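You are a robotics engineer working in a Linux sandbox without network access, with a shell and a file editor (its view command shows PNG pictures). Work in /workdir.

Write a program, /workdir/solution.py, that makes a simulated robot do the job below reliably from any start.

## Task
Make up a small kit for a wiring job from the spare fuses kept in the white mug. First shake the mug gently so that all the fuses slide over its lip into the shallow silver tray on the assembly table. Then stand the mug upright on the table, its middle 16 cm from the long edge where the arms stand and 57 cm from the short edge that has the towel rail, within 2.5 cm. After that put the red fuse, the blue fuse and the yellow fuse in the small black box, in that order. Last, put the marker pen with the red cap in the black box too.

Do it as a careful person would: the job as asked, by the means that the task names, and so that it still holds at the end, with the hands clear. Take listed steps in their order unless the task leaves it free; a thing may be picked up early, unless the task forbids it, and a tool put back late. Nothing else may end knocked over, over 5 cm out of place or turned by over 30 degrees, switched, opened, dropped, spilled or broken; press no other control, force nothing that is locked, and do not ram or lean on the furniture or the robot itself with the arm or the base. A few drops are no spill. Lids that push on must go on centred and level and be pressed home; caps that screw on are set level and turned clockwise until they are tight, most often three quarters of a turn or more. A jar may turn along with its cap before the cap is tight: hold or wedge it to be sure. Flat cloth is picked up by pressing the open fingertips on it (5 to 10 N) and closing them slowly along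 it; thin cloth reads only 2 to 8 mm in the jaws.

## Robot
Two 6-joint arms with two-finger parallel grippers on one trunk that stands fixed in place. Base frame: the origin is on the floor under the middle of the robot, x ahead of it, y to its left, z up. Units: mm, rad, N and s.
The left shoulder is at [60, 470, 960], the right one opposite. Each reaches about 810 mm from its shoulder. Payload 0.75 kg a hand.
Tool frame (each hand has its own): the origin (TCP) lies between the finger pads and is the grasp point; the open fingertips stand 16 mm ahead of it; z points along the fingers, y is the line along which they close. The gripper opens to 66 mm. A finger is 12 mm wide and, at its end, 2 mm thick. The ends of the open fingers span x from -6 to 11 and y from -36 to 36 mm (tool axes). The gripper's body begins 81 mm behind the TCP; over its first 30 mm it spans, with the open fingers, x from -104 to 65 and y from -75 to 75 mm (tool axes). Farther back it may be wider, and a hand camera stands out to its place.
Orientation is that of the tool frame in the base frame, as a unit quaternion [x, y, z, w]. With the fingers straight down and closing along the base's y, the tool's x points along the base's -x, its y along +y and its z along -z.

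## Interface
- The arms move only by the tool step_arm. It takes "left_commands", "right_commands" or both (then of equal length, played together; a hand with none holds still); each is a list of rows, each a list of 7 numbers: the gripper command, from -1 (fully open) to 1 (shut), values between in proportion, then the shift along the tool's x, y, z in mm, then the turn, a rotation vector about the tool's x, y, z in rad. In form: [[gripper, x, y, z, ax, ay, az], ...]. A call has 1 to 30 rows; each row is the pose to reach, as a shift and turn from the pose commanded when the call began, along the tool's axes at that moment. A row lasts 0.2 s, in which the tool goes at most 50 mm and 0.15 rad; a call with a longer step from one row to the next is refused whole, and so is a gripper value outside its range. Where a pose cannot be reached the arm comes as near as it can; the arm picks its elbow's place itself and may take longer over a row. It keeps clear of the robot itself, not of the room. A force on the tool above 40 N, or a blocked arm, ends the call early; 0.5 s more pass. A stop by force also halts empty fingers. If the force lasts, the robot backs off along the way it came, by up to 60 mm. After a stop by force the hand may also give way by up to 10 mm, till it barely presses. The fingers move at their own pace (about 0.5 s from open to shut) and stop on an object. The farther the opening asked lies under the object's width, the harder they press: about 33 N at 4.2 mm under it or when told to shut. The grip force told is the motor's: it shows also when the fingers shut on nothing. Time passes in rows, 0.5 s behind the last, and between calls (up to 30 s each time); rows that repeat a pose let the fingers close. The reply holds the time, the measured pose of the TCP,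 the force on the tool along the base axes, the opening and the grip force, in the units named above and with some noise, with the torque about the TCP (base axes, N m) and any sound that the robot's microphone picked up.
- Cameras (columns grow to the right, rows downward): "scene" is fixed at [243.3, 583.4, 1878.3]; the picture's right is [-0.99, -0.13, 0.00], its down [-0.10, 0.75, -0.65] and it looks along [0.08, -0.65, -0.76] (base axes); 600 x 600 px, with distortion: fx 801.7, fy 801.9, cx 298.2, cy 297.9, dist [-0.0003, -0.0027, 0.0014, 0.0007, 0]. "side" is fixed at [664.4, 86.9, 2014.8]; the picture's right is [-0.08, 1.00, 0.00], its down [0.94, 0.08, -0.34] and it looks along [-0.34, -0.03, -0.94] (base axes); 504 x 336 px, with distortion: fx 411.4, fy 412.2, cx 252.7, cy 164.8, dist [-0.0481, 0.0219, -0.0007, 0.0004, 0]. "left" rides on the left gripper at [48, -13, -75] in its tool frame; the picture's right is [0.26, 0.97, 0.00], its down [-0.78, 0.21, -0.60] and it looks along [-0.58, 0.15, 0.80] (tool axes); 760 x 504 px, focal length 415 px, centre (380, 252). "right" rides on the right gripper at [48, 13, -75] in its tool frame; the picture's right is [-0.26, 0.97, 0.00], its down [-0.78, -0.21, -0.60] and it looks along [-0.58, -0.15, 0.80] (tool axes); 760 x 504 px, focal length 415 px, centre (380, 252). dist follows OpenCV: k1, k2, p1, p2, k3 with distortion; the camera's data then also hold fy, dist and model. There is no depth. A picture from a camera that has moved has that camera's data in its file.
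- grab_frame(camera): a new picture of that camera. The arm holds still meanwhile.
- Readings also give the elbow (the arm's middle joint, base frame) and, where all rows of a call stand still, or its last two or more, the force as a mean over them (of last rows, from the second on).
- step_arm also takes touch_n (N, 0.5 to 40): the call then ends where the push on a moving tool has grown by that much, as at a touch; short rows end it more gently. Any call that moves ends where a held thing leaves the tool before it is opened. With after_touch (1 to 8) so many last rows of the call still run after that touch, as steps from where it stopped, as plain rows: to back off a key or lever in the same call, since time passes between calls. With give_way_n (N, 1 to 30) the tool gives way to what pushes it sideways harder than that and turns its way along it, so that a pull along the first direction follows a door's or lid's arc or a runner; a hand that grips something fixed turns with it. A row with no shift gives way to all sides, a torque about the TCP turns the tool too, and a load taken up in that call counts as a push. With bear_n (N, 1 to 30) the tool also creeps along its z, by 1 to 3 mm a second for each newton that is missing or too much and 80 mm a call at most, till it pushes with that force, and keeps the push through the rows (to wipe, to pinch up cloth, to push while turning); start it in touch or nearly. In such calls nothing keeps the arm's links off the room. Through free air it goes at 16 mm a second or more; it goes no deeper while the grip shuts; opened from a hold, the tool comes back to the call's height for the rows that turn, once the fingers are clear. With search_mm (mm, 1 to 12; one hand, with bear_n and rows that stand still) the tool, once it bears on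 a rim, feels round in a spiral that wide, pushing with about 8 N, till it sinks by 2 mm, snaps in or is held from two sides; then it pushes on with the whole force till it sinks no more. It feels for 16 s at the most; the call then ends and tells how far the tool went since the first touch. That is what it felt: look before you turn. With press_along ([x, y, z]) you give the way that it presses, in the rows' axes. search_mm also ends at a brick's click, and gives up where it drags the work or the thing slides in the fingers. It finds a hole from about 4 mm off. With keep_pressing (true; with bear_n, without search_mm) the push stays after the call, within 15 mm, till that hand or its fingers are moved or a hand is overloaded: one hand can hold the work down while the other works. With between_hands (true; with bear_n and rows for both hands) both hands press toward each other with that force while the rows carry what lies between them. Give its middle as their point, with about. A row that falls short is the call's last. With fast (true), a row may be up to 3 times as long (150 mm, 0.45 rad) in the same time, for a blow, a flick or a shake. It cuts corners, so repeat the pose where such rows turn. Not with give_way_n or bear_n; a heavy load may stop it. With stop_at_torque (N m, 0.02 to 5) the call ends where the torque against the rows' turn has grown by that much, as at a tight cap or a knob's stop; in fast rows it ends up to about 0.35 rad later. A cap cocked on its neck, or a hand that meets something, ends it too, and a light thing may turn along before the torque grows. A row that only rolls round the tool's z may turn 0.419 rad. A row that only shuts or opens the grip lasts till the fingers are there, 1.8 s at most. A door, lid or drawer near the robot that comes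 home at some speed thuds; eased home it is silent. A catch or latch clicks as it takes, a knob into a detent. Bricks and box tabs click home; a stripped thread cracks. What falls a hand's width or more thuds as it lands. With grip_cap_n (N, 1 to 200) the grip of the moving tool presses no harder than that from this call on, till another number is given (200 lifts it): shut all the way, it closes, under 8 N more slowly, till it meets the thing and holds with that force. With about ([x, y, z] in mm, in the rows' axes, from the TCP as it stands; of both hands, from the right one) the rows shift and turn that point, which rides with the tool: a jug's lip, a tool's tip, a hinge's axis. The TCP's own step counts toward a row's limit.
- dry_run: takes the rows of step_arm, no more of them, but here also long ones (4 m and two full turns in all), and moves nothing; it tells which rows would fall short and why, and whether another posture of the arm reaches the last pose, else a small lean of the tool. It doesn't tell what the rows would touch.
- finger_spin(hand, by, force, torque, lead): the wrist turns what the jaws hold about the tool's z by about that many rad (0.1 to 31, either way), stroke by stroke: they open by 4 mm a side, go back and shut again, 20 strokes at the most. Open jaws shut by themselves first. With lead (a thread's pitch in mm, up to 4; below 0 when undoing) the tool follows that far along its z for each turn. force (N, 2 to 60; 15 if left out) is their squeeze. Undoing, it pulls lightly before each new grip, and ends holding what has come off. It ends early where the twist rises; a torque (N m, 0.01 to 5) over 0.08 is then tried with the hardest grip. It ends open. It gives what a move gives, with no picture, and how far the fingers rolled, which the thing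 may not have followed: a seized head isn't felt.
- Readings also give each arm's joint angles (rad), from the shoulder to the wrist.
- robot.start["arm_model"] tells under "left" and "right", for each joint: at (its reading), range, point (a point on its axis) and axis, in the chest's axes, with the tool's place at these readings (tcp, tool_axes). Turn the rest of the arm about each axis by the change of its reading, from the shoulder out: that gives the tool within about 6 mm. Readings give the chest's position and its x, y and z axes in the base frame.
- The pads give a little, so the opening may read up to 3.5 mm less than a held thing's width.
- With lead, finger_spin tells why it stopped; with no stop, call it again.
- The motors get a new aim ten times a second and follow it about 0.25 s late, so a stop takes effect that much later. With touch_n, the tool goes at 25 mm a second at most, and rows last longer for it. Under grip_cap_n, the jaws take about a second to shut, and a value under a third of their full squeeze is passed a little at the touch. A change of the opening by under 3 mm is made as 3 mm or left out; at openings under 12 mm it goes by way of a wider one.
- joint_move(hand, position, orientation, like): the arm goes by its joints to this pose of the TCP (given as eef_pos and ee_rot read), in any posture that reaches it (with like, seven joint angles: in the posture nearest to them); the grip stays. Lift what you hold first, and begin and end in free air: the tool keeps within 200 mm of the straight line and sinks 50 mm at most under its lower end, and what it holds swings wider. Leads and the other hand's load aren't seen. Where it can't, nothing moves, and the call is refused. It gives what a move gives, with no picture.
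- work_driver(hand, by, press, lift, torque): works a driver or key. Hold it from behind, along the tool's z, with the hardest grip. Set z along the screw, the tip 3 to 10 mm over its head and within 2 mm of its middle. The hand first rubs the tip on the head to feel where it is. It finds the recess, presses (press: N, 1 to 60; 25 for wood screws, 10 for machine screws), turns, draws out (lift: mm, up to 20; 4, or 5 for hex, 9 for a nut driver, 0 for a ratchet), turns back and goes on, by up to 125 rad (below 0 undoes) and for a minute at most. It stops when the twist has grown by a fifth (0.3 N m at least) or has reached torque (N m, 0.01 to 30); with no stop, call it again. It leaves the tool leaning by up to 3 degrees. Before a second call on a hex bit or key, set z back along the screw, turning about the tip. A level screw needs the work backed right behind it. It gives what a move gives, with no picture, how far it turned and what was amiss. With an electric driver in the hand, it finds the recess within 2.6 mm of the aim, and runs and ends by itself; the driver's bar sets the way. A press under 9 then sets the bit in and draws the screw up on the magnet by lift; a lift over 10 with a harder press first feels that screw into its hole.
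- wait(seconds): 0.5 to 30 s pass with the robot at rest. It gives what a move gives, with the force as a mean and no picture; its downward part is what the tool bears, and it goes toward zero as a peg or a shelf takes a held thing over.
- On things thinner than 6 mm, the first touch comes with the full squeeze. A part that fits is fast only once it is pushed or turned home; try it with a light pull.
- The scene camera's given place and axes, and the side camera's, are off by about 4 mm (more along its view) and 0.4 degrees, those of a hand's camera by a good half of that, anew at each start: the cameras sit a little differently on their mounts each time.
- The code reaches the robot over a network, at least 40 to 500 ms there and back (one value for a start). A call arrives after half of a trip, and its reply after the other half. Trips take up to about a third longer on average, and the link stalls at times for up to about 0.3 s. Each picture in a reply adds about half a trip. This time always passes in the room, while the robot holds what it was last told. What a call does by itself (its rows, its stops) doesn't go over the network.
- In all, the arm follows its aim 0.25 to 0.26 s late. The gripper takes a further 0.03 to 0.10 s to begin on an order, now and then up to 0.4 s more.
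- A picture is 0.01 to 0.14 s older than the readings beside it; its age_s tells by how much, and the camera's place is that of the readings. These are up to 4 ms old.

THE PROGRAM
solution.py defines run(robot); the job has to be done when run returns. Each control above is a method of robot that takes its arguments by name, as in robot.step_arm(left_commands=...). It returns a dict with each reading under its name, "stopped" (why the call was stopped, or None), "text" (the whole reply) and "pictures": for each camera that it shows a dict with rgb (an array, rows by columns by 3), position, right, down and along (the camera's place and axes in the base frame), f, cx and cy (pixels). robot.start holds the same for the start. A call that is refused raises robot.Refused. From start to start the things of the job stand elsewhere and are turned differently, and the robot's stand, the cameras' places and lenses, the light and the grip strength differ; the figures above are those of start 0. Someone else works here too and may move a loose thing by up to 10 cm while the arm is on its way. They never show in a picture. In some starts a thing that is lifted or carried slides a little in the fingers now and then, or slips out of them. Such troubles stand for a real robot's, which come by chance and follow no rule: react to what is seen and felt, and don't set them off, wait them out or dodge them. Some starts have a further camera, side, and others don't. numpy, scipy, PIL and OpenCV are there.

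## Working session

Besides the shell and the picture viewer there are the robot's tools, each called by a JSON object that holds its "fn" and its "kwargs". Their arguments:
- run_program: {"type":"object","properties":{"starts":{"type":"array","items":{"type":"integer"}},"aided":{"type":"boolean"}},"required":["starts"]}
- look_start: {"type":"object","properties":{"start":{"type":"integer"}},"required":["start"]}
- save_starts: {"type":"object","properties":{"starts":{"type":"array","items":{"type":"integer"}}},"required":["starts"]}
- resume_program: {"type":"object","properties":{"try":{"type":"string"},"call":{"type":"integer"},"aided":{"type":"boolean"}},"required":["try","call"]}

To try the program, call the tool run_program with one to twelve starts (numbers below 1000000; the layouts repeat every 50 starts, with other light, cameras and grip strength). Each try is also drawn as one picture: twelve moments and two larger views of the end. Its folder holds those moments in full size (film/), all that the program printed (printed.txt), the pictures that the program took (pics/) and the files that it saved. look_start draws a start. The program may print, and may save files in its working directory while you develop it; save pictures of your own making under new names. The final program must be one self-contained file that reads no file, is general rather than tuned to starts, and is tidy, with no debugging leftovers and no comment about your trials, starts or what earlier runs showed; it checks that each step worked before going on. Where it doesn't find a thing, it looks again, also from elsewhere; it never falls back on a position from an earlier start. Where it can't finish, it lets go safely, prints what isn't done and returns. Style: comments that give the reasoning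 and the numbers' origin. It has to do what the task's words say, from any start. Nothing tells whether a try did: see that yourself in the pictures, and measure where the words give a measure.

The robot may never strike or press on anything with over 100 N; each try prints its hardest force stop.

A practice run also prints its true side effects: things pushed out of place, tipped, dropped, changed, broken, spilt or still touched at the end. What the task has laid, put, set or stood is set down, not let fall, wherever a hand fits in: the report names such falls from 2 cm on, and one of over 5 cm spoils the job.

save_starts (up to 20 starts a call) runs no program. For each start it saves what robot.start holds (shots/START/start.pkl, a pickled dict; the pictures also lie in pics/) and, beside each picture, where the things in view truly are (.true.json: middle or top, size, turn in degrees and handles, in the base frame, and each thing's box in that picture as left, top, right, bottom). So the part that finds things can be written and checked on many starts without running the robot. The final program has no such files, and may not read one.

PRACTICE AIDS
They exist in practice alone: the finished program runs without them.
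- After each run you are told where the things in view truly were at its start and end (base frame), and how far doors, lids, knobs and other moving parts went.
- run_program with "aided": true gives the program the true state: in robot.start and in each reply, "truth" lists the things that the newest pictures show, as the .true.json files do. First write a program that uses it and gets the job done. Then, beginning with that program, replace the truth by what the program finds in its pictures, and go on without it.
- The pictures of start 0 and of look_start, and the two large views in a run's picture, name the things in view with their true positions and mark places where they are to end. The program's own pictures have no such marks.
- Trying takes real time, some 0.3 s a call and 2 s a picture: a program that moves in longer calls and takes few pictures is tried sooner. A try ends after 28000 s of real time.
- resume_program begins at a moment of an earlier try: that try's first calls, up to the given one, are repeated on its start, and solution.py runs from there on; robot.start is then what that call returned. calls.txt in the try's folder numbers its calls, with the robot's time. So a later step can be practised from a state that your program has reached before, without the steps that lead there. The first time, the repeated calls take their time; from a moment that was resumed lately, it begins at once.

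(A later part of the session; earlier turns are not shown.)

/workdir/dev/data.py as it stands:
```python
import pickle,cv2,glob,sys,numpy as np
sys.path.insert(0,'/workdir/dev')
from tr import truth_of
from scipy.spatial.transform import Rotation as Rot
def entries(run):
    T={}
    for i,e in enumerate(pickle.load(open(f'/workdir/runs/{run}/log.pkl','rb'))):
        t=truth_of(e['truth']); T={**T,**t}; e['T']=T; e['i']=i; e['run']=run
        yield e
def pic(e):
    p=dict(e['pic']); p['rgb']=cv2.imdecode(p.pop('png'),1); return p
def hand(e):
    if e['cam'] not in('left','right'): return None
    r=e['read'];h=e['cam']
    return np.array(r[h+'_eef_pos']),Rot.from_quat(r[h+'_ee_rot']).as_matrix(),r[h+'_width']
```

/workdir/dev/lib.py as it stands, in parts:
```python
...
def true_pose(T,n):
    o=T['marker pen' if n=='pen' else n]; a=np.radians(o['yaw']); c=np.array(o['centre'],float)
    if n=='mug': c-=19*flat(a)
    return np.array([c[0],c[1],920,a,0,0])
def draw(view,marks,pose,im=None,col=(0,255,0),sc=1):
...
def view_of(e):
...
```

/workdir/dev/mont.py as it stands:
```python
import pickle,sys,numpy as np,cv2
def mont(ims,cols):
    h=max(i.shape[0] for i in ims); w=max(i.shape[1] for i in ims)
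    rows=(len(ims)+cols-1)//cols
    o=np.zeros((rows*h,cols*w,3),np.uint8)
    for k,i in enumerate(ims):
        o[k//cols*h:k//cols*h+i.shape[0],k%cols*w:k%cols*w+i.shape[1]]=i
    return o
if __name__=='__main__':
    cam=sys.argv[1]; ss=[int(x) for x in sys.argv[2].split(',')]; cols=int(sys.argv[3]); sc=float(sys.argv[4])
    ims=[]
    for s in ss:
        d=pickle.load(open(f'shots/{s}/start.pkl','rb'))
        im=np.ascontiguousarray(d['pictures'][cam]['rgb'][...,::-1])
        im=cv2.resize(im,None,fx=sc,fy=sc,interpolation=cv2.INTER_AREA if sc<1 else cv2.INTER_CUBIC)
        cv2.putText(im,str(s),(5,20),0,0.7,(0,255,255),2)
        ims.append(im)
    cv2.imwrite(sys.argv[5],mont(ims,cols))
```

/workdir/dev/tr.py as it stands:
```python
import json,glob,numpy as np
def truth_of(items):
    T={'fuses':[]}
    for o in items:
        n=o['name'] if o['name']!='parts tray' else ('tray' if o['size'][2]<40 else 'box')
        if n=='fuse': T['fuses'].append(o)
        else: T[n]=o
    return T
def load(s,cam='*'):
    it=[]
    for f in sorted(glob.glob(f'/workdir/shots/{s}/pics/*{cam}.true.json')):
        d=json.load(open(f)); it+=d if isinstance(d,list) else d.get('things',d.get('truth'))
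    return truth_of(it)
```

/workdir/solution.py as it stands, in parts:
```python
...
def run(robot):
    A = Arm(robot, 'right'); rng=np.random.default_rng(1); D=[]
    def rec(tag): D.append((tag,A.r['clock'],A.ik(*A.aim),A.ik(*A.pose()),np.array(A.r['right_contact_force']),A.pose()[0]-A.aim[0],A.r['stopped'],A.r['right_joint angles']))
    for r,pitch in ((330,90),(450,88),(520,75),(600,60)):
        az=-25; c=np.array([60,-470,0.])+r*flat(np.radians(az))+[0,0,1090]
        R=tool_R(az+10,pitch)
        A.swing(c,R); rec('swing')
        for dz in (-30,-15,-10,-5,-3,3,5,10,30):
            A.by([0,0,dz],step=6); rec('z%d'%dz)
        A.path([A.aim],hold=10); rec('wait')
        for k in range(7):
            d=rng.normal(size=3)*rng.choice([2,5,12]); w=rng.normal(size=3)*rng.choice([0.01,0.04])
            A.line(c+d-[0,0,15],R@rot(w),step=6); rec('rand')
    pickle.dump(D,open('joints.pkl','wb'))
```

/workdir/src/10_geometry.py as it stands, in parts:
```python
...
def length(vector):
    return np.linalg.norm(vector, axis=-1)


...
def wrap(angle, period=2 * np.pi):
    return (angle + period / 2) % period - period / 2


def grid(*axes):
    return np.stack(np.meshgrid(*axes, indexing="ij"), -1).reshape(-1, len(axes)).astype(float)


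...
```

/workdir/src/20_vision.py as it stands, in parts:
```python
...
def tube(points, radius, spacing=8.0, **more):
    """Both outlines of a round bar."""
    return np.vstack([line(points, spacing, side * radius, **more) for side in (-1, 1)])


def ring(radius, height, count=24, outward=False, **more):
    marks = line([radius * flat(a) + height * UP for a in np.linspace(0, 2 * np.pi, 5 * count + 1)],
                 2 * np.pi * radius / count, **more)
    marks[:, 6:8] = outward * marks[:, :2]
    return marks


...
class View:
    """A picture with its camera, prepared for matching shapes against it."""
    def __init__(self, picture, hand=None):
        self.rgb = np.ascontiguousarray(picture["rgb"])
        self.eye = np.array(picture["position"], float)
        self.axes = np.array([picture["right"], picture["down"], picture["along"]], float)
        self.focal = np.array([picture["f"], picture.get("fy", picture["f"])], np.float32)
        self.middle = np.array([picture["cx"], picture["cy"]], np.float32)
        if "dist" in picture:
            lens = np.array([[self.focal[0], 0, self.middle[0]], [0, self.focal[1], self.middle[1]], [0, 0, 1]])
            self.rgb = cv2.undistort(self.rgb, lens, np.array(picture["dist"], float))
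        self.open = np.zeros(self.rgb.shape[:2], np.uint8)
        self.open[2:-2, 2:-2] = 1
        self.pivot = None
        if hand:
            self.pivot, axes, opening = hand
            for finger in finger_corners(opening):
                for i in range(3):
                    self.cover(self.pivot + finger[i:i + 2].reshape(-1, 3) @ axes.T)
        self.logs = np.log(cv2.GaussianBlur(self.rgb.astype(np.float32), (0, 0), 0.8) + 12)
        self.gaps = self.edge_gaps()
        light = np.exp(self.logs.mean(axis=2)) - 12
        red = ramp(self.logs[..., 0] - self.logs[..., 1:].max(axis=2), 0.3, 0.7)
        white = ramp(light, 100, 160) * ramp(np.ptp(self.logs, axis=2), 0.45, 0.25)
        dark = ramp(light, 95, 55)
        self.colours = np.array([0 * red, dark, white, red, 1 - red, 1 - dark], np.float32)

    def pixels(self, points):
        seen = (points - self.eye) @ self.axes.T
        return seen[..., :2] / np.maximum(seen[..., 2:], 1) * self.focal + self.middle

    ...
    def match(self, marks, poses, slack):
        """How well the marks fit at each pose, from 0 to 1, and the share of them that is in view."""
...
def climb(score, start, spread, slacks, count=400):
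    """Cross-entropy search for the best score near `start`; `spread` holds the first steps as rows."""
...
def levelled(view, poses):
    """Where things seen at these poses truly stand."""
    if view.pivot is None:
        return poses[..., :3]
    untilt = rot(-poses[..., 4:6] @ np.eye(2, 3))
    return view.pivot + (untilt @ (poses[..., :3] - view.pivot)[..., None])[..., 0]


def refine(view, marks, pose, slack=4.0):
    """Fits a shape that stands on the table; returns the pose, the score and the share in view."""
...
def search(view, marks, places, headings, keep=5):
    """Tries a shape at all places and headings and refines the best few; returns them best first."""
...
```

```bash
cd /workdir/dev && export OMP_NUM_THREADS=1 OPENBLAS_NUM_THREADS=1; cat > t_mugs.py <<'E'
from lib import *
ims=[]
for s in (28,40,44):
    st=pickle.load(open(f'/workdir/shots/{s}/start.pkl','rb')); T=load(s); v=View(st['pictures']['scene']); tp=true_pose(T,'mug')
    F=search(v,SHAPES['mug'],tp[:2]+grid(np.arange(-30,31,5),np.arange(-30,31,5)),np.radians(np.arange(0,360,15)),8)
    print([(round(np.degrees(f[0][3])),round(f[1],2)) for f in F])
    c=(v.pixels(tp[:3]+[0,0,50])*3).astype(int); im=draw(v,SHAPES['mug'],F[0][0],sc=3); im=cv2.copyMakeBorder(im,200,200,200,200,0); ims.append(im[c[1]:c[1]+400,c[0]:c[0]+400])
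top=np.hstack(ims+[0*ims[0][:,:320]])
ims=[]
for run in ('009_start3','011_start2','011_start4','011_start6','011_start0','011_start1','011_start5','011_start17','011_start34'):
    p=None
    for e in entries(run):
        if e['tag'] in('mug_far','mug_mid','mug_near','mug_at'):
            v=view_of(e); tp=true_pose(e['T'],'mug')
            if e['tag']=='mug_far': p,s,seen=search(v,SHAPES['mug'],tp[:2]+grid(np.arange(-30,31,5),np.arange(-30,31,5)),np.radians(np.arange(0,360,15)),5)[0]
            else: p,s,seen=max((refine(v,SHAPES['mug'],np.r_[levelled(v0,p0)[:2],920,p0[3],0,0]) for k in range(2)),key=lambda f:f[1])
            v0,p0=v,p
            print(run[4:],e['tag'],'err',levelled(v,p)-tp[:3],'yaw %.1f'%np.degrees(wrap(p[3]-tp[3])),'tilt',np.degrees(p[4:]),'s %.2f seen %.2f'%(s,seen))
            if run=='011_start4': ims.append(draw(v,SHAPES['mug'],p))
cv2.imwrite('../v/a.png',np.vstack([top,mont(ims,2)]))
E
python3 t_mugs.py| sed 's/np.float64//g;s/np.float32//g'; grep BAD ../v/scene.txt | cut -c1-40
```

```text
[(165, (0.72)), (165, (0.72)), (60, (0.66)), (89, (0.66)), (138, (0.65)), (334, (0.64)), (-1, (0.63)), (270, (0.62))]
[(180, (0.68)), (315, (0.68)), (276, (0.67)), (120, (0.67)), (218, (0.67)), (240, (0.67)), (98, (0.66)), (26, (0.65))]
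[(101, (0.64)), (95, (0.64)), (191, (0.63)), (206, (0.63)), (116, (0.63)), (281, (0.63)), (236, (0.63)), (311, (0.61))]
start3 mug_far err [-0.6  5.9 -0.9] yaw 4.6 tilt [-0.3  1. ] s 0.75 seen 0.81
start3 mug_mid err [-0.   0.2  1.7] yaw 10.5 tilt [-2.5  0. ] s 0.54 seen 0.39
start3 mug_near err [-1.   0.6  2.1] yaw 15.6 tilt [ 0.1 -0.8] s 0.52 seen 0.30
start3 mug_at err [ 1.5 -3.2 -1.4] yaw 19.5 tilt [ 0.9 -0.9] s 0.48 seen 0.28
start2 mug_far err [-0.8  5.  -2.8] yaw 3.0 tilt [ 1.  -0.1] s 0.75 seen 0.81
start2 mug_mid err [-8.4 -4.8 -3.3] yaw 1.6 tilt [-0.5  0.3] s 0.59 seen 0.50
start2 mug_near err [-7.2 -7.   0.7] yaw -1.1 tilt [ 0.7 -0.1] s 0.52 seen 0.36
start2 mug_at err [-12.    3.8   1.6] yaw -12.6 tilt [ 1.2 -1. ] s 0.48 seen 0.35
start4 mug_far err [-3.8  4.8 -0.8] yaw 3.7 tilt [0.3 0.5] s 0.76 seen 0.86
start4 mug_mid err [-3.9 -2.   0.7] yaw 5.9 tilt [-0.9 -0.6] s 0.57 seen 0.48
start4 mug_near err [-3.2 -2.6  3.3] yaw 3.5 tilt [-0.1 -0.3] s 0.51 seen 0.31
start4 mug_at err [ 1.3 -9.6 -1.4] yaw 0.1 tilt [ 0.8 -0.2] s 0.47 seen 0.29
start6 mug_far err [-6.3  4.6 -0.8] yaw -1.3 tilt [0.4 0.7] s 0.81 seen 0.90
start6 mug_mid err [-10.   12.7   3.2] yaw -17.4 tilt [-2.9 -1.3] s 0.51 seen 0.42
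start6 mug_near err [-35.1   2.2   3.6] yaw -8.2 tilt [1.4 0.3] s 0.48 seen 0.44
start6 mug_at err [-34.8  -9.1  -3.3] yaw -12.3 tilt [ 2.8 -3.3] s 0.47 seen 0.39
start0 mug_far err [-0.4  5.8 -1.7] yaw 5.5 tilt [1.  0.1] s 0.77 seen 0.85
start0 mug_mid err [-5.2 -2.6 -2.2] yaw 5.8 tilt [0.4 1.1] s 0.57 seen 0.48
start0 mug_near err [-5.2 -2.5  0.2] yaw 14.7 tilt [0.7 0.7] s 0.52 seen 0.31
start0 mug_at err [ 2.3 -0.9 -1. ] yaw 6.8 tilt [-0.5 -0.1] s 0.47 seen 0.28
start1 mug_far err [-5.4  3.  -6. ] yaw -1.9 tilt [ 2.3 -1. ] s 0.80 seen 0.90
start1 mug_mid err [-12.6 -11.3  -3.7] yaw 1.4 tilt [ 0.5 -3.8] s 0.59 seen 0.56
start1 mug_near err [ -9.2 -11.5  -0.8] yaw 0.3 tilt [ 0.9 -2.9] s 0.55 seen 0.46
start1 mug_at err [-8.9 -8.7  1.7] yaw -5.3 tilt [ 1.  -0.7] s 0.45 seen 0.40
start5 mug_far err [-4.2  1.7  0.2] yaw 3.0 tilt [-1.5 -0.5] s 0.81 seen 0.88
start5 mug_mid err [-1.3 -1.7  2.9] yaw 6.1 tilt [-0.  -2.4] s 0.56 seen 0.42
start5 mug_near err [-1.3  3.5  3.1] yaw 11.1 tilt [-0.9 -1.6] s 0.50 seen 0.28
start5 mug_at err [ 2.7 -7.6  0.2] yaw 12.7 tilt [ 0.5 -0.5] s 0.47 seen 0.28
start17 mug_far err [-1.6  2.2 -1.3] yaw 0.0 tilt [-2.9 -0.6] s 0.77 seen 0.84
start17 mug_mid err [4.7 4.4 4.3] yaw 3.8 tilt [-2.4 -0.2] s 0.55 seen 0.38
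start17 mug_near err [3.5 4.1 4.5] yaw 9.2 tilt [-1.1 -1.2] s 0.51 seen 0.30
start17 mug_at err [-2.  15.7  3.6] yaw 13.9 tilt [ 0.2 -1.1] s 0.44 seen 0.29
start34 mug_far err [ 3.8  6.6 -2.8] yaw 7.2 tilt [1.9 0.9] s 0.76 seen 0.79
start34 mug_mid err [-5.1 -3.8 -2.8] yaw -6.8 tilt [1.5 3.5] s 0.56 seen 0.47
start34 mug_near err [-11.3   0.2  -1.5] yaw -11.6 tilt [-1.1 -3. ] s 0.51 seen 0.40
start34 mug_at err [-10.7   6.8   0.5] yaw -9.0 tilt [-0.3  0.6] s 0.47 seen 0.28
 28 | mug   13    8  -14 s0.72/0.00 BAD|
 40 | mug    2    2  134 s0.68/0.00 BAD|
 44 | mug   -9   -2  -79 s0.64/0.00 BAD|
```

View /workdir/v/a.png

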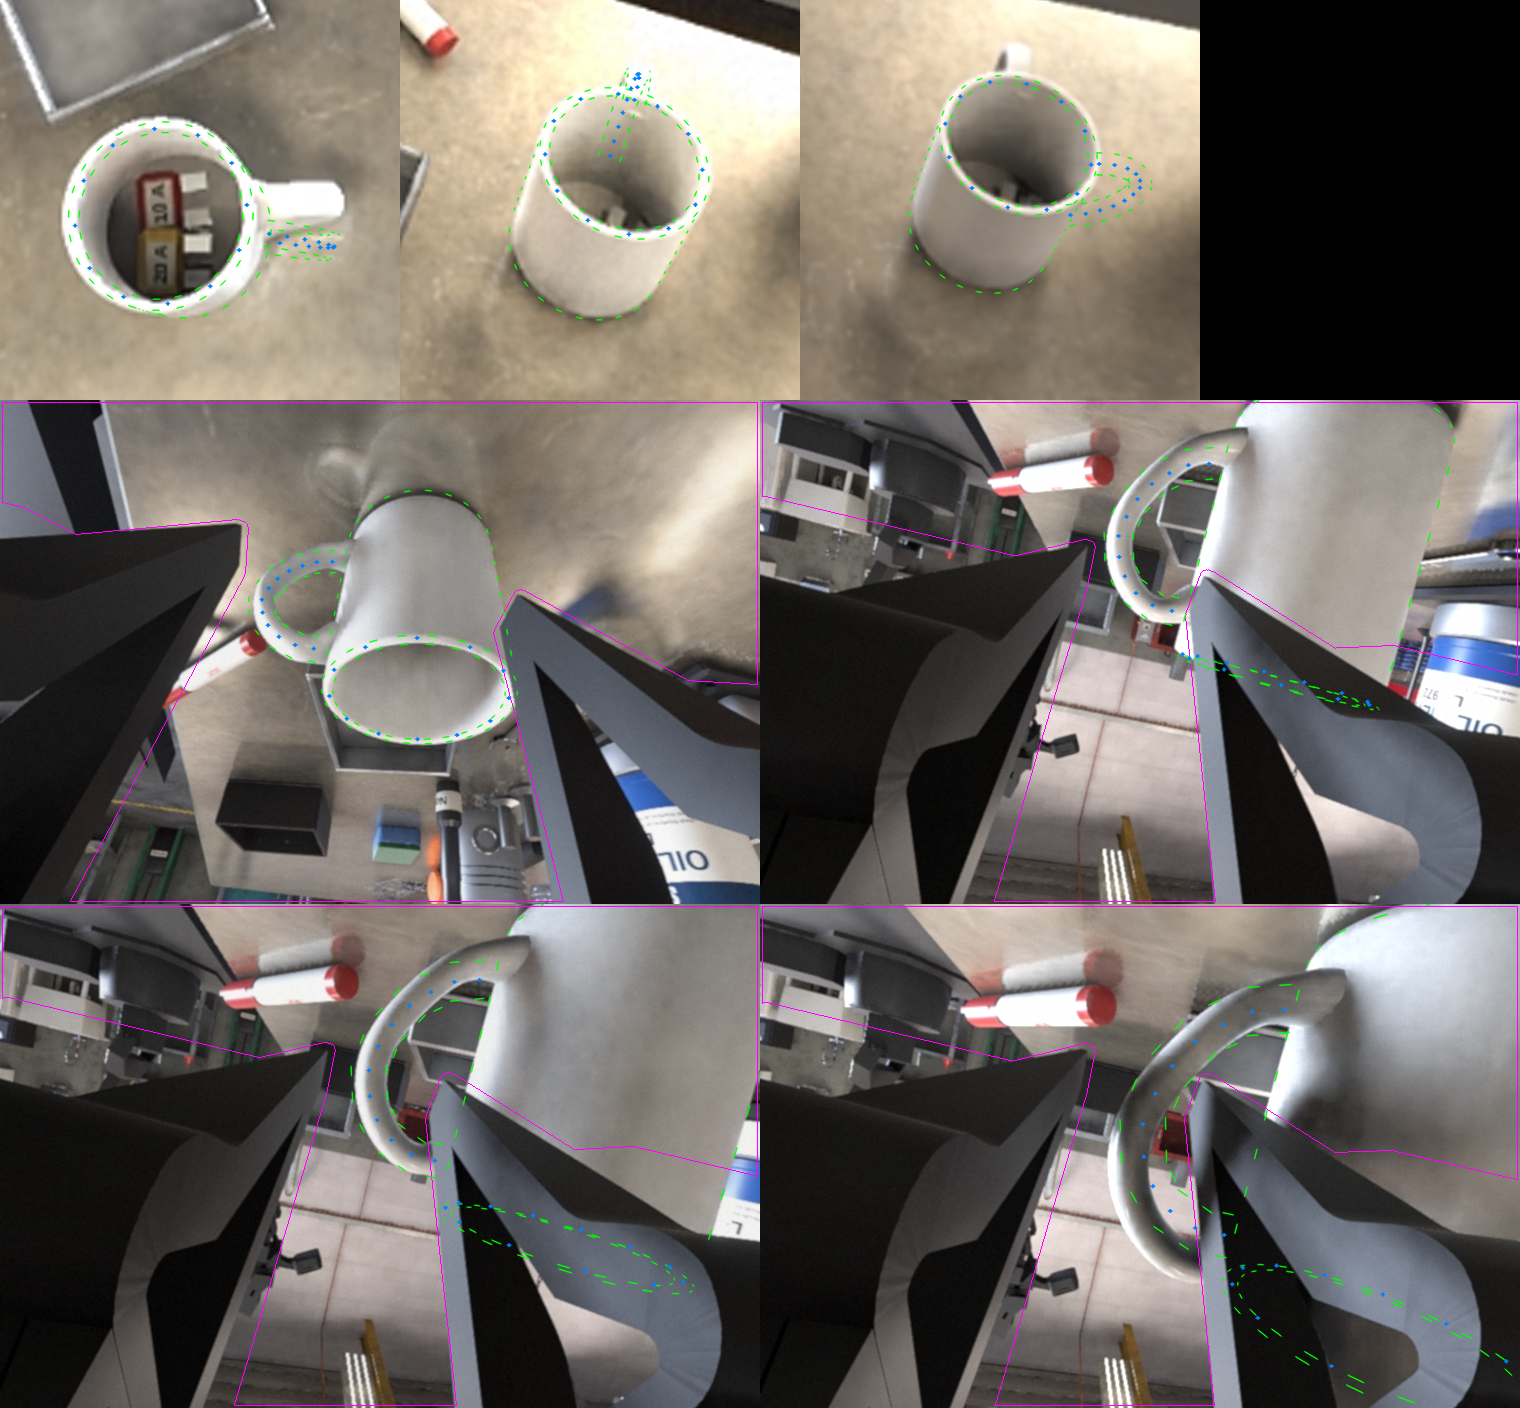

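```bash
cd /workdir/dev && export OMP_NUM_THREADS=1 OPENBLAS_NUM_THREADS=1; cat > t_handle.py <<'E'
from lib import *
from scipy.interpolate import CubicSpline
V=[]
for run in ('009_start3','011_start2','011_start4','011_start6','011_start0','011_start1','011_start5','011_start17','011_start34'):
    for e in entries(run):
        if e['tag'] in('mug_far','mug_mid','mug_near'):
            v=view_of(e); v.gaps=v.gaps.astype(np.float16); v.logs=None; v.colours=v.colours.astype(np.float16); V.append([v,true_pose(e['T'],'mug'),None,e['tag']])
A=np.radians([90,67,45,22,0,-22,-45,-67,-90])
def pts(q,n=33):
    a=np.linspace(A[0],A[-1],n); r=CubicSpline(A[::-1],q[:9][::-1])(a)
    return np.c_[40+r*np.cos(a),0*a,50+r*np.sin(a)]
def shape(q):
    P=pts(q); H=tube(P,1.0,5); H[:,9]*=q[9]+q[10]*abs(H[:,3])
    return np.vstack([ring(q[11],94.5),ring(q[12],94.5,weight=.5),ring(q[13],q[14],outward=True),tube([(0,0,8),(0,0,88)],q[15],8),H])
q=np.array([28,31,33,33,32,30,29.5,31,34,4.6,0.7,39,34.5,38,2,39.])
def fit(v,M,tp,p0,sl):
    spread=np.diag([sl,sl,0,0.015*sl,0,0]); ray=p0[:3]-v.eye
    spread=np.vstack([spread,[[*0.006*sl*ray,0,0,0],[0,0,0,0,.008*sl,0],[0,0,0,0,0,.008*sl],[0,0,sl/2,0,0,0]]])
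    def score(P,s):
        L=levelled(v,P)-tp[:3]
        return v.match(M,P,s)[0]-0.004*((length(P[:,4:])/.06)**2+(length(L)/6)**2+(wrap(P[:,3]-tp[3])/.07)**2)
    p=climb(score,p0,spread,np.geomspace(sl,.4,18),300); return p,score(p[None],.5)[0]
for it in range(5):
    M=shape(q)
    for x in V: x[2]=max([fit(x[0],M,x[1],x[1],4)]*(it%2==0)+[fit(x[0],M,x[1],x[1] if x[2] is None else x[2],4 if it==0 else 1.2)],key=lambda f:f[1])[0]
    tot=lambda Q,s: np.array([np.mean([v.match(M,p[None],s)[0][0] for v,_,p,_ in V]) for M in map(shape,Q)])
    sp=np.eye(16)*0.7; sp[9:11]*=.5; sp[11:]*=.5
    q=climb(tot,q,sp*(1.5 if it==0 else 1),np.geomspace(1.5 if it==0 else .8,.4,7),120); print(q,100*tot(q[None],.5),flush=True)
print(np.round(pts(q,13)[:,::2],1).tolist())
for t in('mug_far','mug_mid','mug_near'):
    E=np.array([np.r_[levelled(v,p)-tp[:3],np.degrees(wrap(p[3]-tp[3])),np.degrees(p[4:])] for v,tp,p,tag in V if tag==t]); print(t,E.mean(0),E.std(0)); print(E.T)
cv2.imwrite('../v/a.png',mont([draw(V[i][0],shape(q),V[i][2]) for i in (6,7,8,11)],2))
E
time python3 t_handle.py
```

```text
[28.  31.  33.  33.  32.  30.  29.5 31.  34.   4.6  0.7 39.  34.5 38.   2.  39. ] [59.6]
[28.  31.  33.  33.  32.  30.  29.5 31.  34.   4.6  0.7 39.  34.5 38.   2.  39. ] [60.]
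[28.  31.  33.  33.  32.  30.  29.5 31.  34.   4.6  0.7 39.  34.5 38.   2.  39. ] [60.1]
[28.  31.  33.  33.  32.  30.  29.5 31.  34.   4.6  0.7 39.  34.5 38.   2.  39. ] [60.1]
[28.  31.  33.  33.  32.  30.  29.5 31.  34.   4.6  0.7 39.  34.5 38.   2.  39. ] [60.1]
[[40.0, 78.0], [47.8, 78.9], [55.9, 77.6], [63.3, 73.3], [68.7, 66.6], [71.7, 58.5], [72.0, 50.0], [69.6, 42.1], [65.6, 35.2], [60.9, 29.1], [55.2, 23.7], [48.3, 19.2], [40.0, 16.0]]
mug_far [-1.3  2.6 -1.4  1.3  0.6  0.3] [3.2 2.4 2.7 2.5 1.4 0.8]
[[-0.2  0.5 -1.5 -6.2 -0.3 -5.7 -3.8  1.   4.3]
 [ 5.   0.2  1.1  4.5  4.4  2.9  0.9 -1.6  5.7]
 [-1.9 -0.1  1.1 -1.3 -3.2 -6.3 -0.9  3.7 -3.6]
 [ 3.7  1.   0.1 -1.1  4.3 -2.9  2.  -0.4  5. ]
 [-0.6  2.8  1.5 -0.2  0.5  2.1 -1.8 -0.5  1.5]
 [ 0.8  0.4  1.2  0.8 -0.4 -1.4 -0.8  1.   0.9]]
mug_mid [-3.2 -2.8  0.4  0.8 -0.8  0.5] [4.5 3.9 4.1 2.7 1.1 1.2]
[[ -0.1  -6.9  -2.8  -3.5  -5.1 -10.9   0.4   5.5  -5.6]
 [  0.9  -5.   -3.   -5.9  -2.6 -10.2   0.1   4.1  -3.4]
 [  1.5  -2.2   2.6   4.8  -2.3  -3.3   3.    6.2  -7.3]
 [ -1.8  -2.3   1.8   1.    5.9  -2.7  -0.    1.9   3.4]
 [ -2.4  -0.7   0.6  -2.3   0.2   0.2  -1.3  -1.8   0.1]
 [  0.6   1.7   0.8  -0.5   1.3  -1.9  -0.3   0.9   2.1]]
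mug_near [-2.2 -4.   2.3  1.   0.5  0.9] [3.7 3.8 3.6 1.2 1.4 1.9]
[[  1.   -5.6  -2.5  -1.5  -4.   -8.4   0.6   4.8  -3.9]
 [ -1.   -6.9  -3.4  -6.7  -3.  -11.4  -1.4   2.5  -4.9]
 [  3.5   0.8   3.6   6.2  -0.4  -3.2   5.    7.7  -2.3]
 [  0.2   0.2   2.6   1.2   2.2  -1.2   1.4   2.3   0.1]
 [  0.4   1.3   1.3  -3.2   0.7   0.1   0.9   1.4   2. ]
 [  1.2   2.4   0.7  -0.5   2.   -2.8   0.    1.    4.3]]
real	1m13.374s
user	1m12.519s
sys	0m0.916s
```

View /workdir/v/a.png

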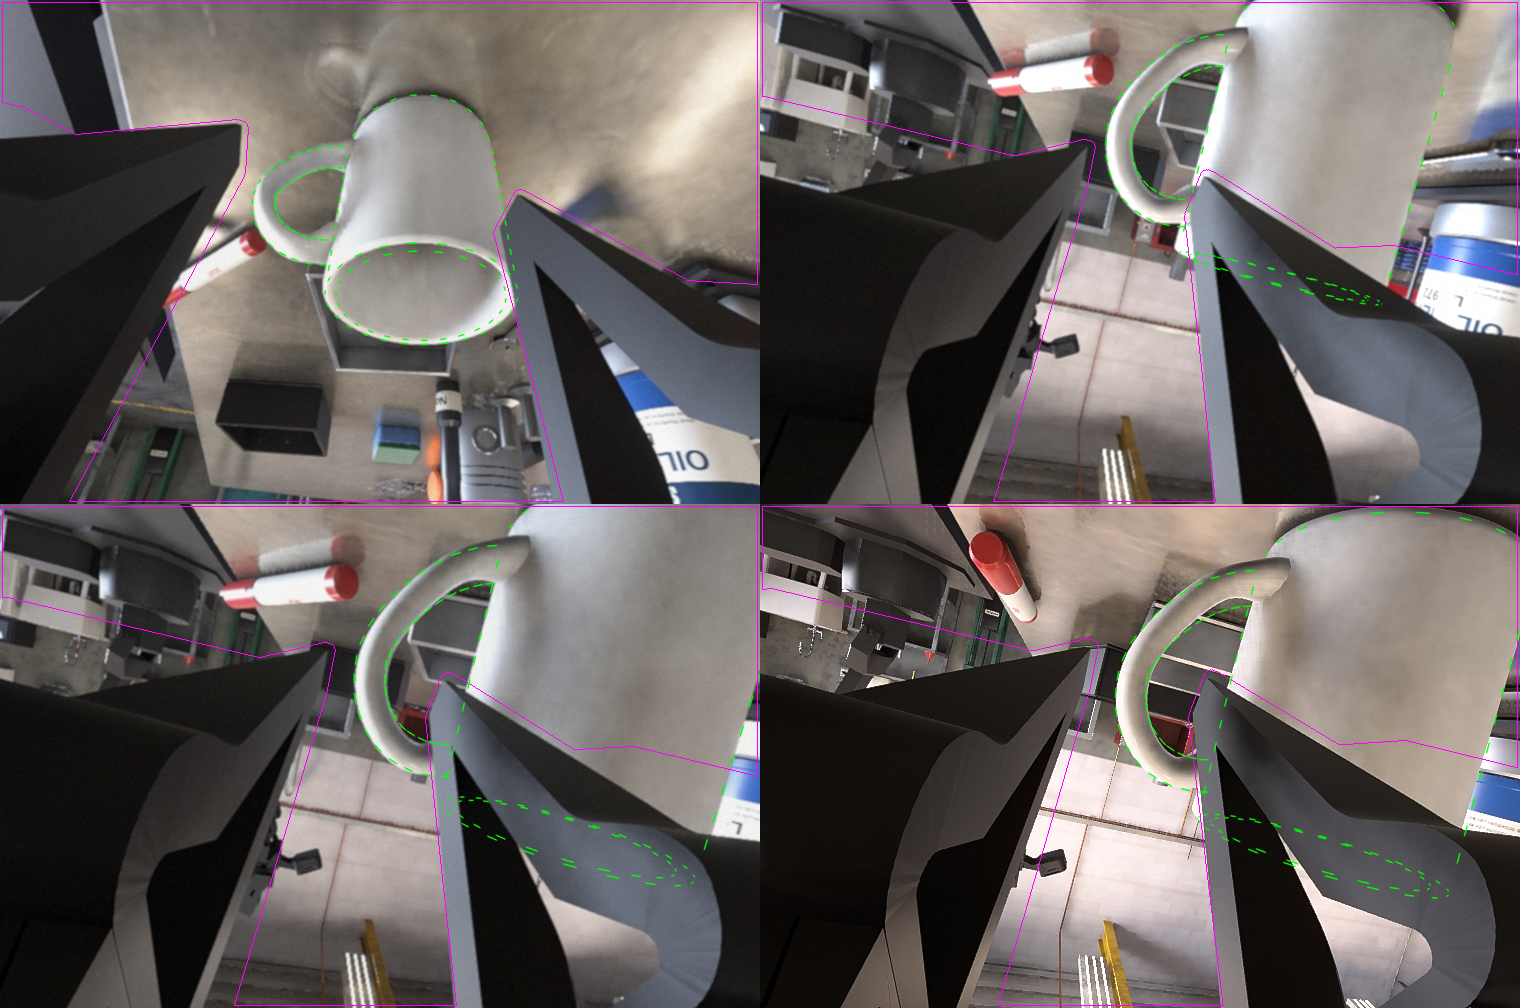

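```bash
cd /workdir/dev && export OMP_NUM_THREADS=1 OPENBLAS_NUM_THREADS=1; python3 - <<'E'
s=open('t_handle.py').read()
s=s.replace("    q=climb(tot,q,sp*(1.5 if it==0 else 1),np.geomspace(1.5 if it==0 else .8,.4,7),120);","    for j in range(len(q)):\n        Q=q+np.outer(np.array([-2,-1.2,-.6,-.3,0,.3,.6,1.2,2]),np.eye(len(q))[j]); q=Q[np.argmax(tot(Q,.6))]\n   ")
s=s.replace("ring(q[11],94.5),ring(q[12],94.5,weight=.5)","ring(q[11],q[16]),ring(q[12],q[17])").replace("38,2,39.])","38,2,39.,94,94.5])").replace("sp=np.eye(16)","sp=np.eye(18)").replace("range(5)","range(7)")
open('t_handle.py','w').write(s)
E
time python3 t_handle.py | head -16
```

```text
[28.  31.  33.  33.  32.  30.  29.5 31.  34.   4.6  0.7 39.  34.5 38.   2.  39.  94.3 93.9] [58.4]
[28.  31.  33.  33.  32.  30.  29.5 31.  34.   4.6  0.7 39.  34.5 38.   2.  39.  94.3 93.9] [59.1]
[28.  31.  33.  33.  32.  30.  29.5 31.  34.   4.6  0.7 39.  34.5 38.   2.  39.  94.3 93.9] [59.2]
[28.  31.  33.  33.  32.  30.  29.5 31.  34.   4.6  0.7 39.  34.5 38.   2.  39.  94.3 93.9] [59.2]
[28.  31.  33.  33.  32.  30.  29.5 31.  34.   4.6  0.7 39.  34.5 38.   2.  39.  94.3 93.9] [59.3]
[28.  31.  33.  33.  32.  30.  29.5 31.  34.   4.6  0.7 39.  34.5 38.   2.  39.  94.3 93.9] [59.3]
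[28.  31.  33.  33.  32.  30.  29.5 31.  34.   4.6  0.7 39.  34.5 38.   2.  39.  94.3 93.9] [59.3]
[[40.0, 78.0], [47.8, 78.9], [55.9, 77.6], [63.3, 73.3], [68.7, 66.6], [71.7, 58.5], [72.0, 50.0], [69.6, 42.1], [65.6, 35.2], [60.9, 29.1], [55.2, 23.7], [48.3, 19.2], [40.0, 16.0]]
mug_far [-2.   3.7 -2.1  1.7  0.  -0.1] [3.2 1.3 1.8 2.1 1.5 0.7]
[[-0.1 -0.2 -3.8 -6.3 -0.2 -5.9 -4.3 -1.2  4. ]
 [ 4.5  4.4  4.3  4.5  4.3  2.9  1.   2.2  5.4]
 [-1.4 -3.2 -1.3 -0.9 -2.5 -5.8 -0.8  0.5 -3.3]
 [ 2.9  2.4  2.  -1.1  3.9 -2.1  1.8  1.   4.8]
 [-0.4  0.6 -0.1 -0.   0.7  2.2 -1.9 -2.6  1.7]
 [ 0.8  0.  -0.2  0.6 -0.3 -1.5 -1.1 -0.2  0.7]]
mug_mid [-3.3 -2.7  0.2  0.9 -0.9  0.4] [4.6 3.9 4.3 2.5 1.  1.1]
real	1m3.493s
user	1m2.403s
sys	0m1.172s
```

```bash
cd /workdir/dev && export OMP_NUM_THREADS=1 OPENBLAS_NUM_THREADS=1; python3 - <<'E'
s=open('t_handle.py').read()
a=s.index("for it in range(7)"); b=s.index("print(np.round(pts")
s=s[:a]+'''
def ev(q,sl=1.5,again=False):
    M=shape(q); F=[]
    for x in V:
        f=fit(x[0],M,x[1],x[1] if x[2] is None else x[2],4 if x[2] is None else sl)
        if again: f=max(f,fit(x[0],M,x[1],x[1],4),key=lambda f:f[1])
        F.append(f)
    return np.mean([f[1] for f in F]),F
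def keep(F):
    for x,f in zip(V,F): x[2]=f[0]
I=np.eye(18)
best,F=ev(q,again=True); keep(F); best,F=ev(q,again=True); keep(F)
for rnd in range(2):
  for d in (I[11]*.7,I[12]*.8,(I[16]+I[17])*1.2,I[16]*1.2,I[13]*1.2,I[14]*1.5,I[15]*.5,I[0]*1.5+I[1],I[2]+I[3],I[4]*.8,I[5]+I[6],I[7]+I[8]*1.5,I[9]*.5,I[10]*.8):
    for sg in(1,-1):
        s,F=ev(q+sg*d)
        if s>best+0.0015: q=q+sg*d; best=s; keep(F); break
  best,F=ev(q,again=True); keep(F); print(q,best,flush=True)
'''+s[b:]
s=s.replace("np.geomspace(sl,.4,18),300","np.geomspace(sl,.4,14),240")
open('t_handle2.py','w').write(s)
E
time python3 t_handle2.py | grep -v "^ \[\|^\[\[ \|^\[\[-"
```

```text
[29.5 32.  33.  33.  32.  30.  29.5 32.  35.5  4.6  0.7 39.  35.3 38.   2.  39.  94.  94.5] 0.5853597923972216
[29.5 32.  33.  33.  32.  30.  29.5 32.  35.5  4.6  0.7 39.7 35.3 38.   2.  39.  95.2 94.5] 0.5924253592736773
[[40.0, 79.5], [48.1, 80.3], [56.2, 78.1], [63.3, 73.3], [68.7, 66.6], [71.7, 58.5], [72.0, 50.0], [69.6, 42.1], [65.6, 35.2], [60.9, 29.1], [55.5, 23.2], [48.6, 17.9], [40.0, 14.5]]
mug_far [-1.6  2.3 -2.8  2.3  0.5  0. ] [3.3 1.5 1.9 2.  1.4 0.8]
mug_mid [-3.4 -2.3 -0.5  1.5 -1.3  0.3] [4.6 3.5 4.6 2.4 0.9 1.4]
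mug_near [-2.1 -4.2  2.4  1.8  0.8  1. ] [3.7 3.8 4.  1.7 0.9 1.8]
real	1m57.778s
user	1m56.693s
sys	0m1.140s
```

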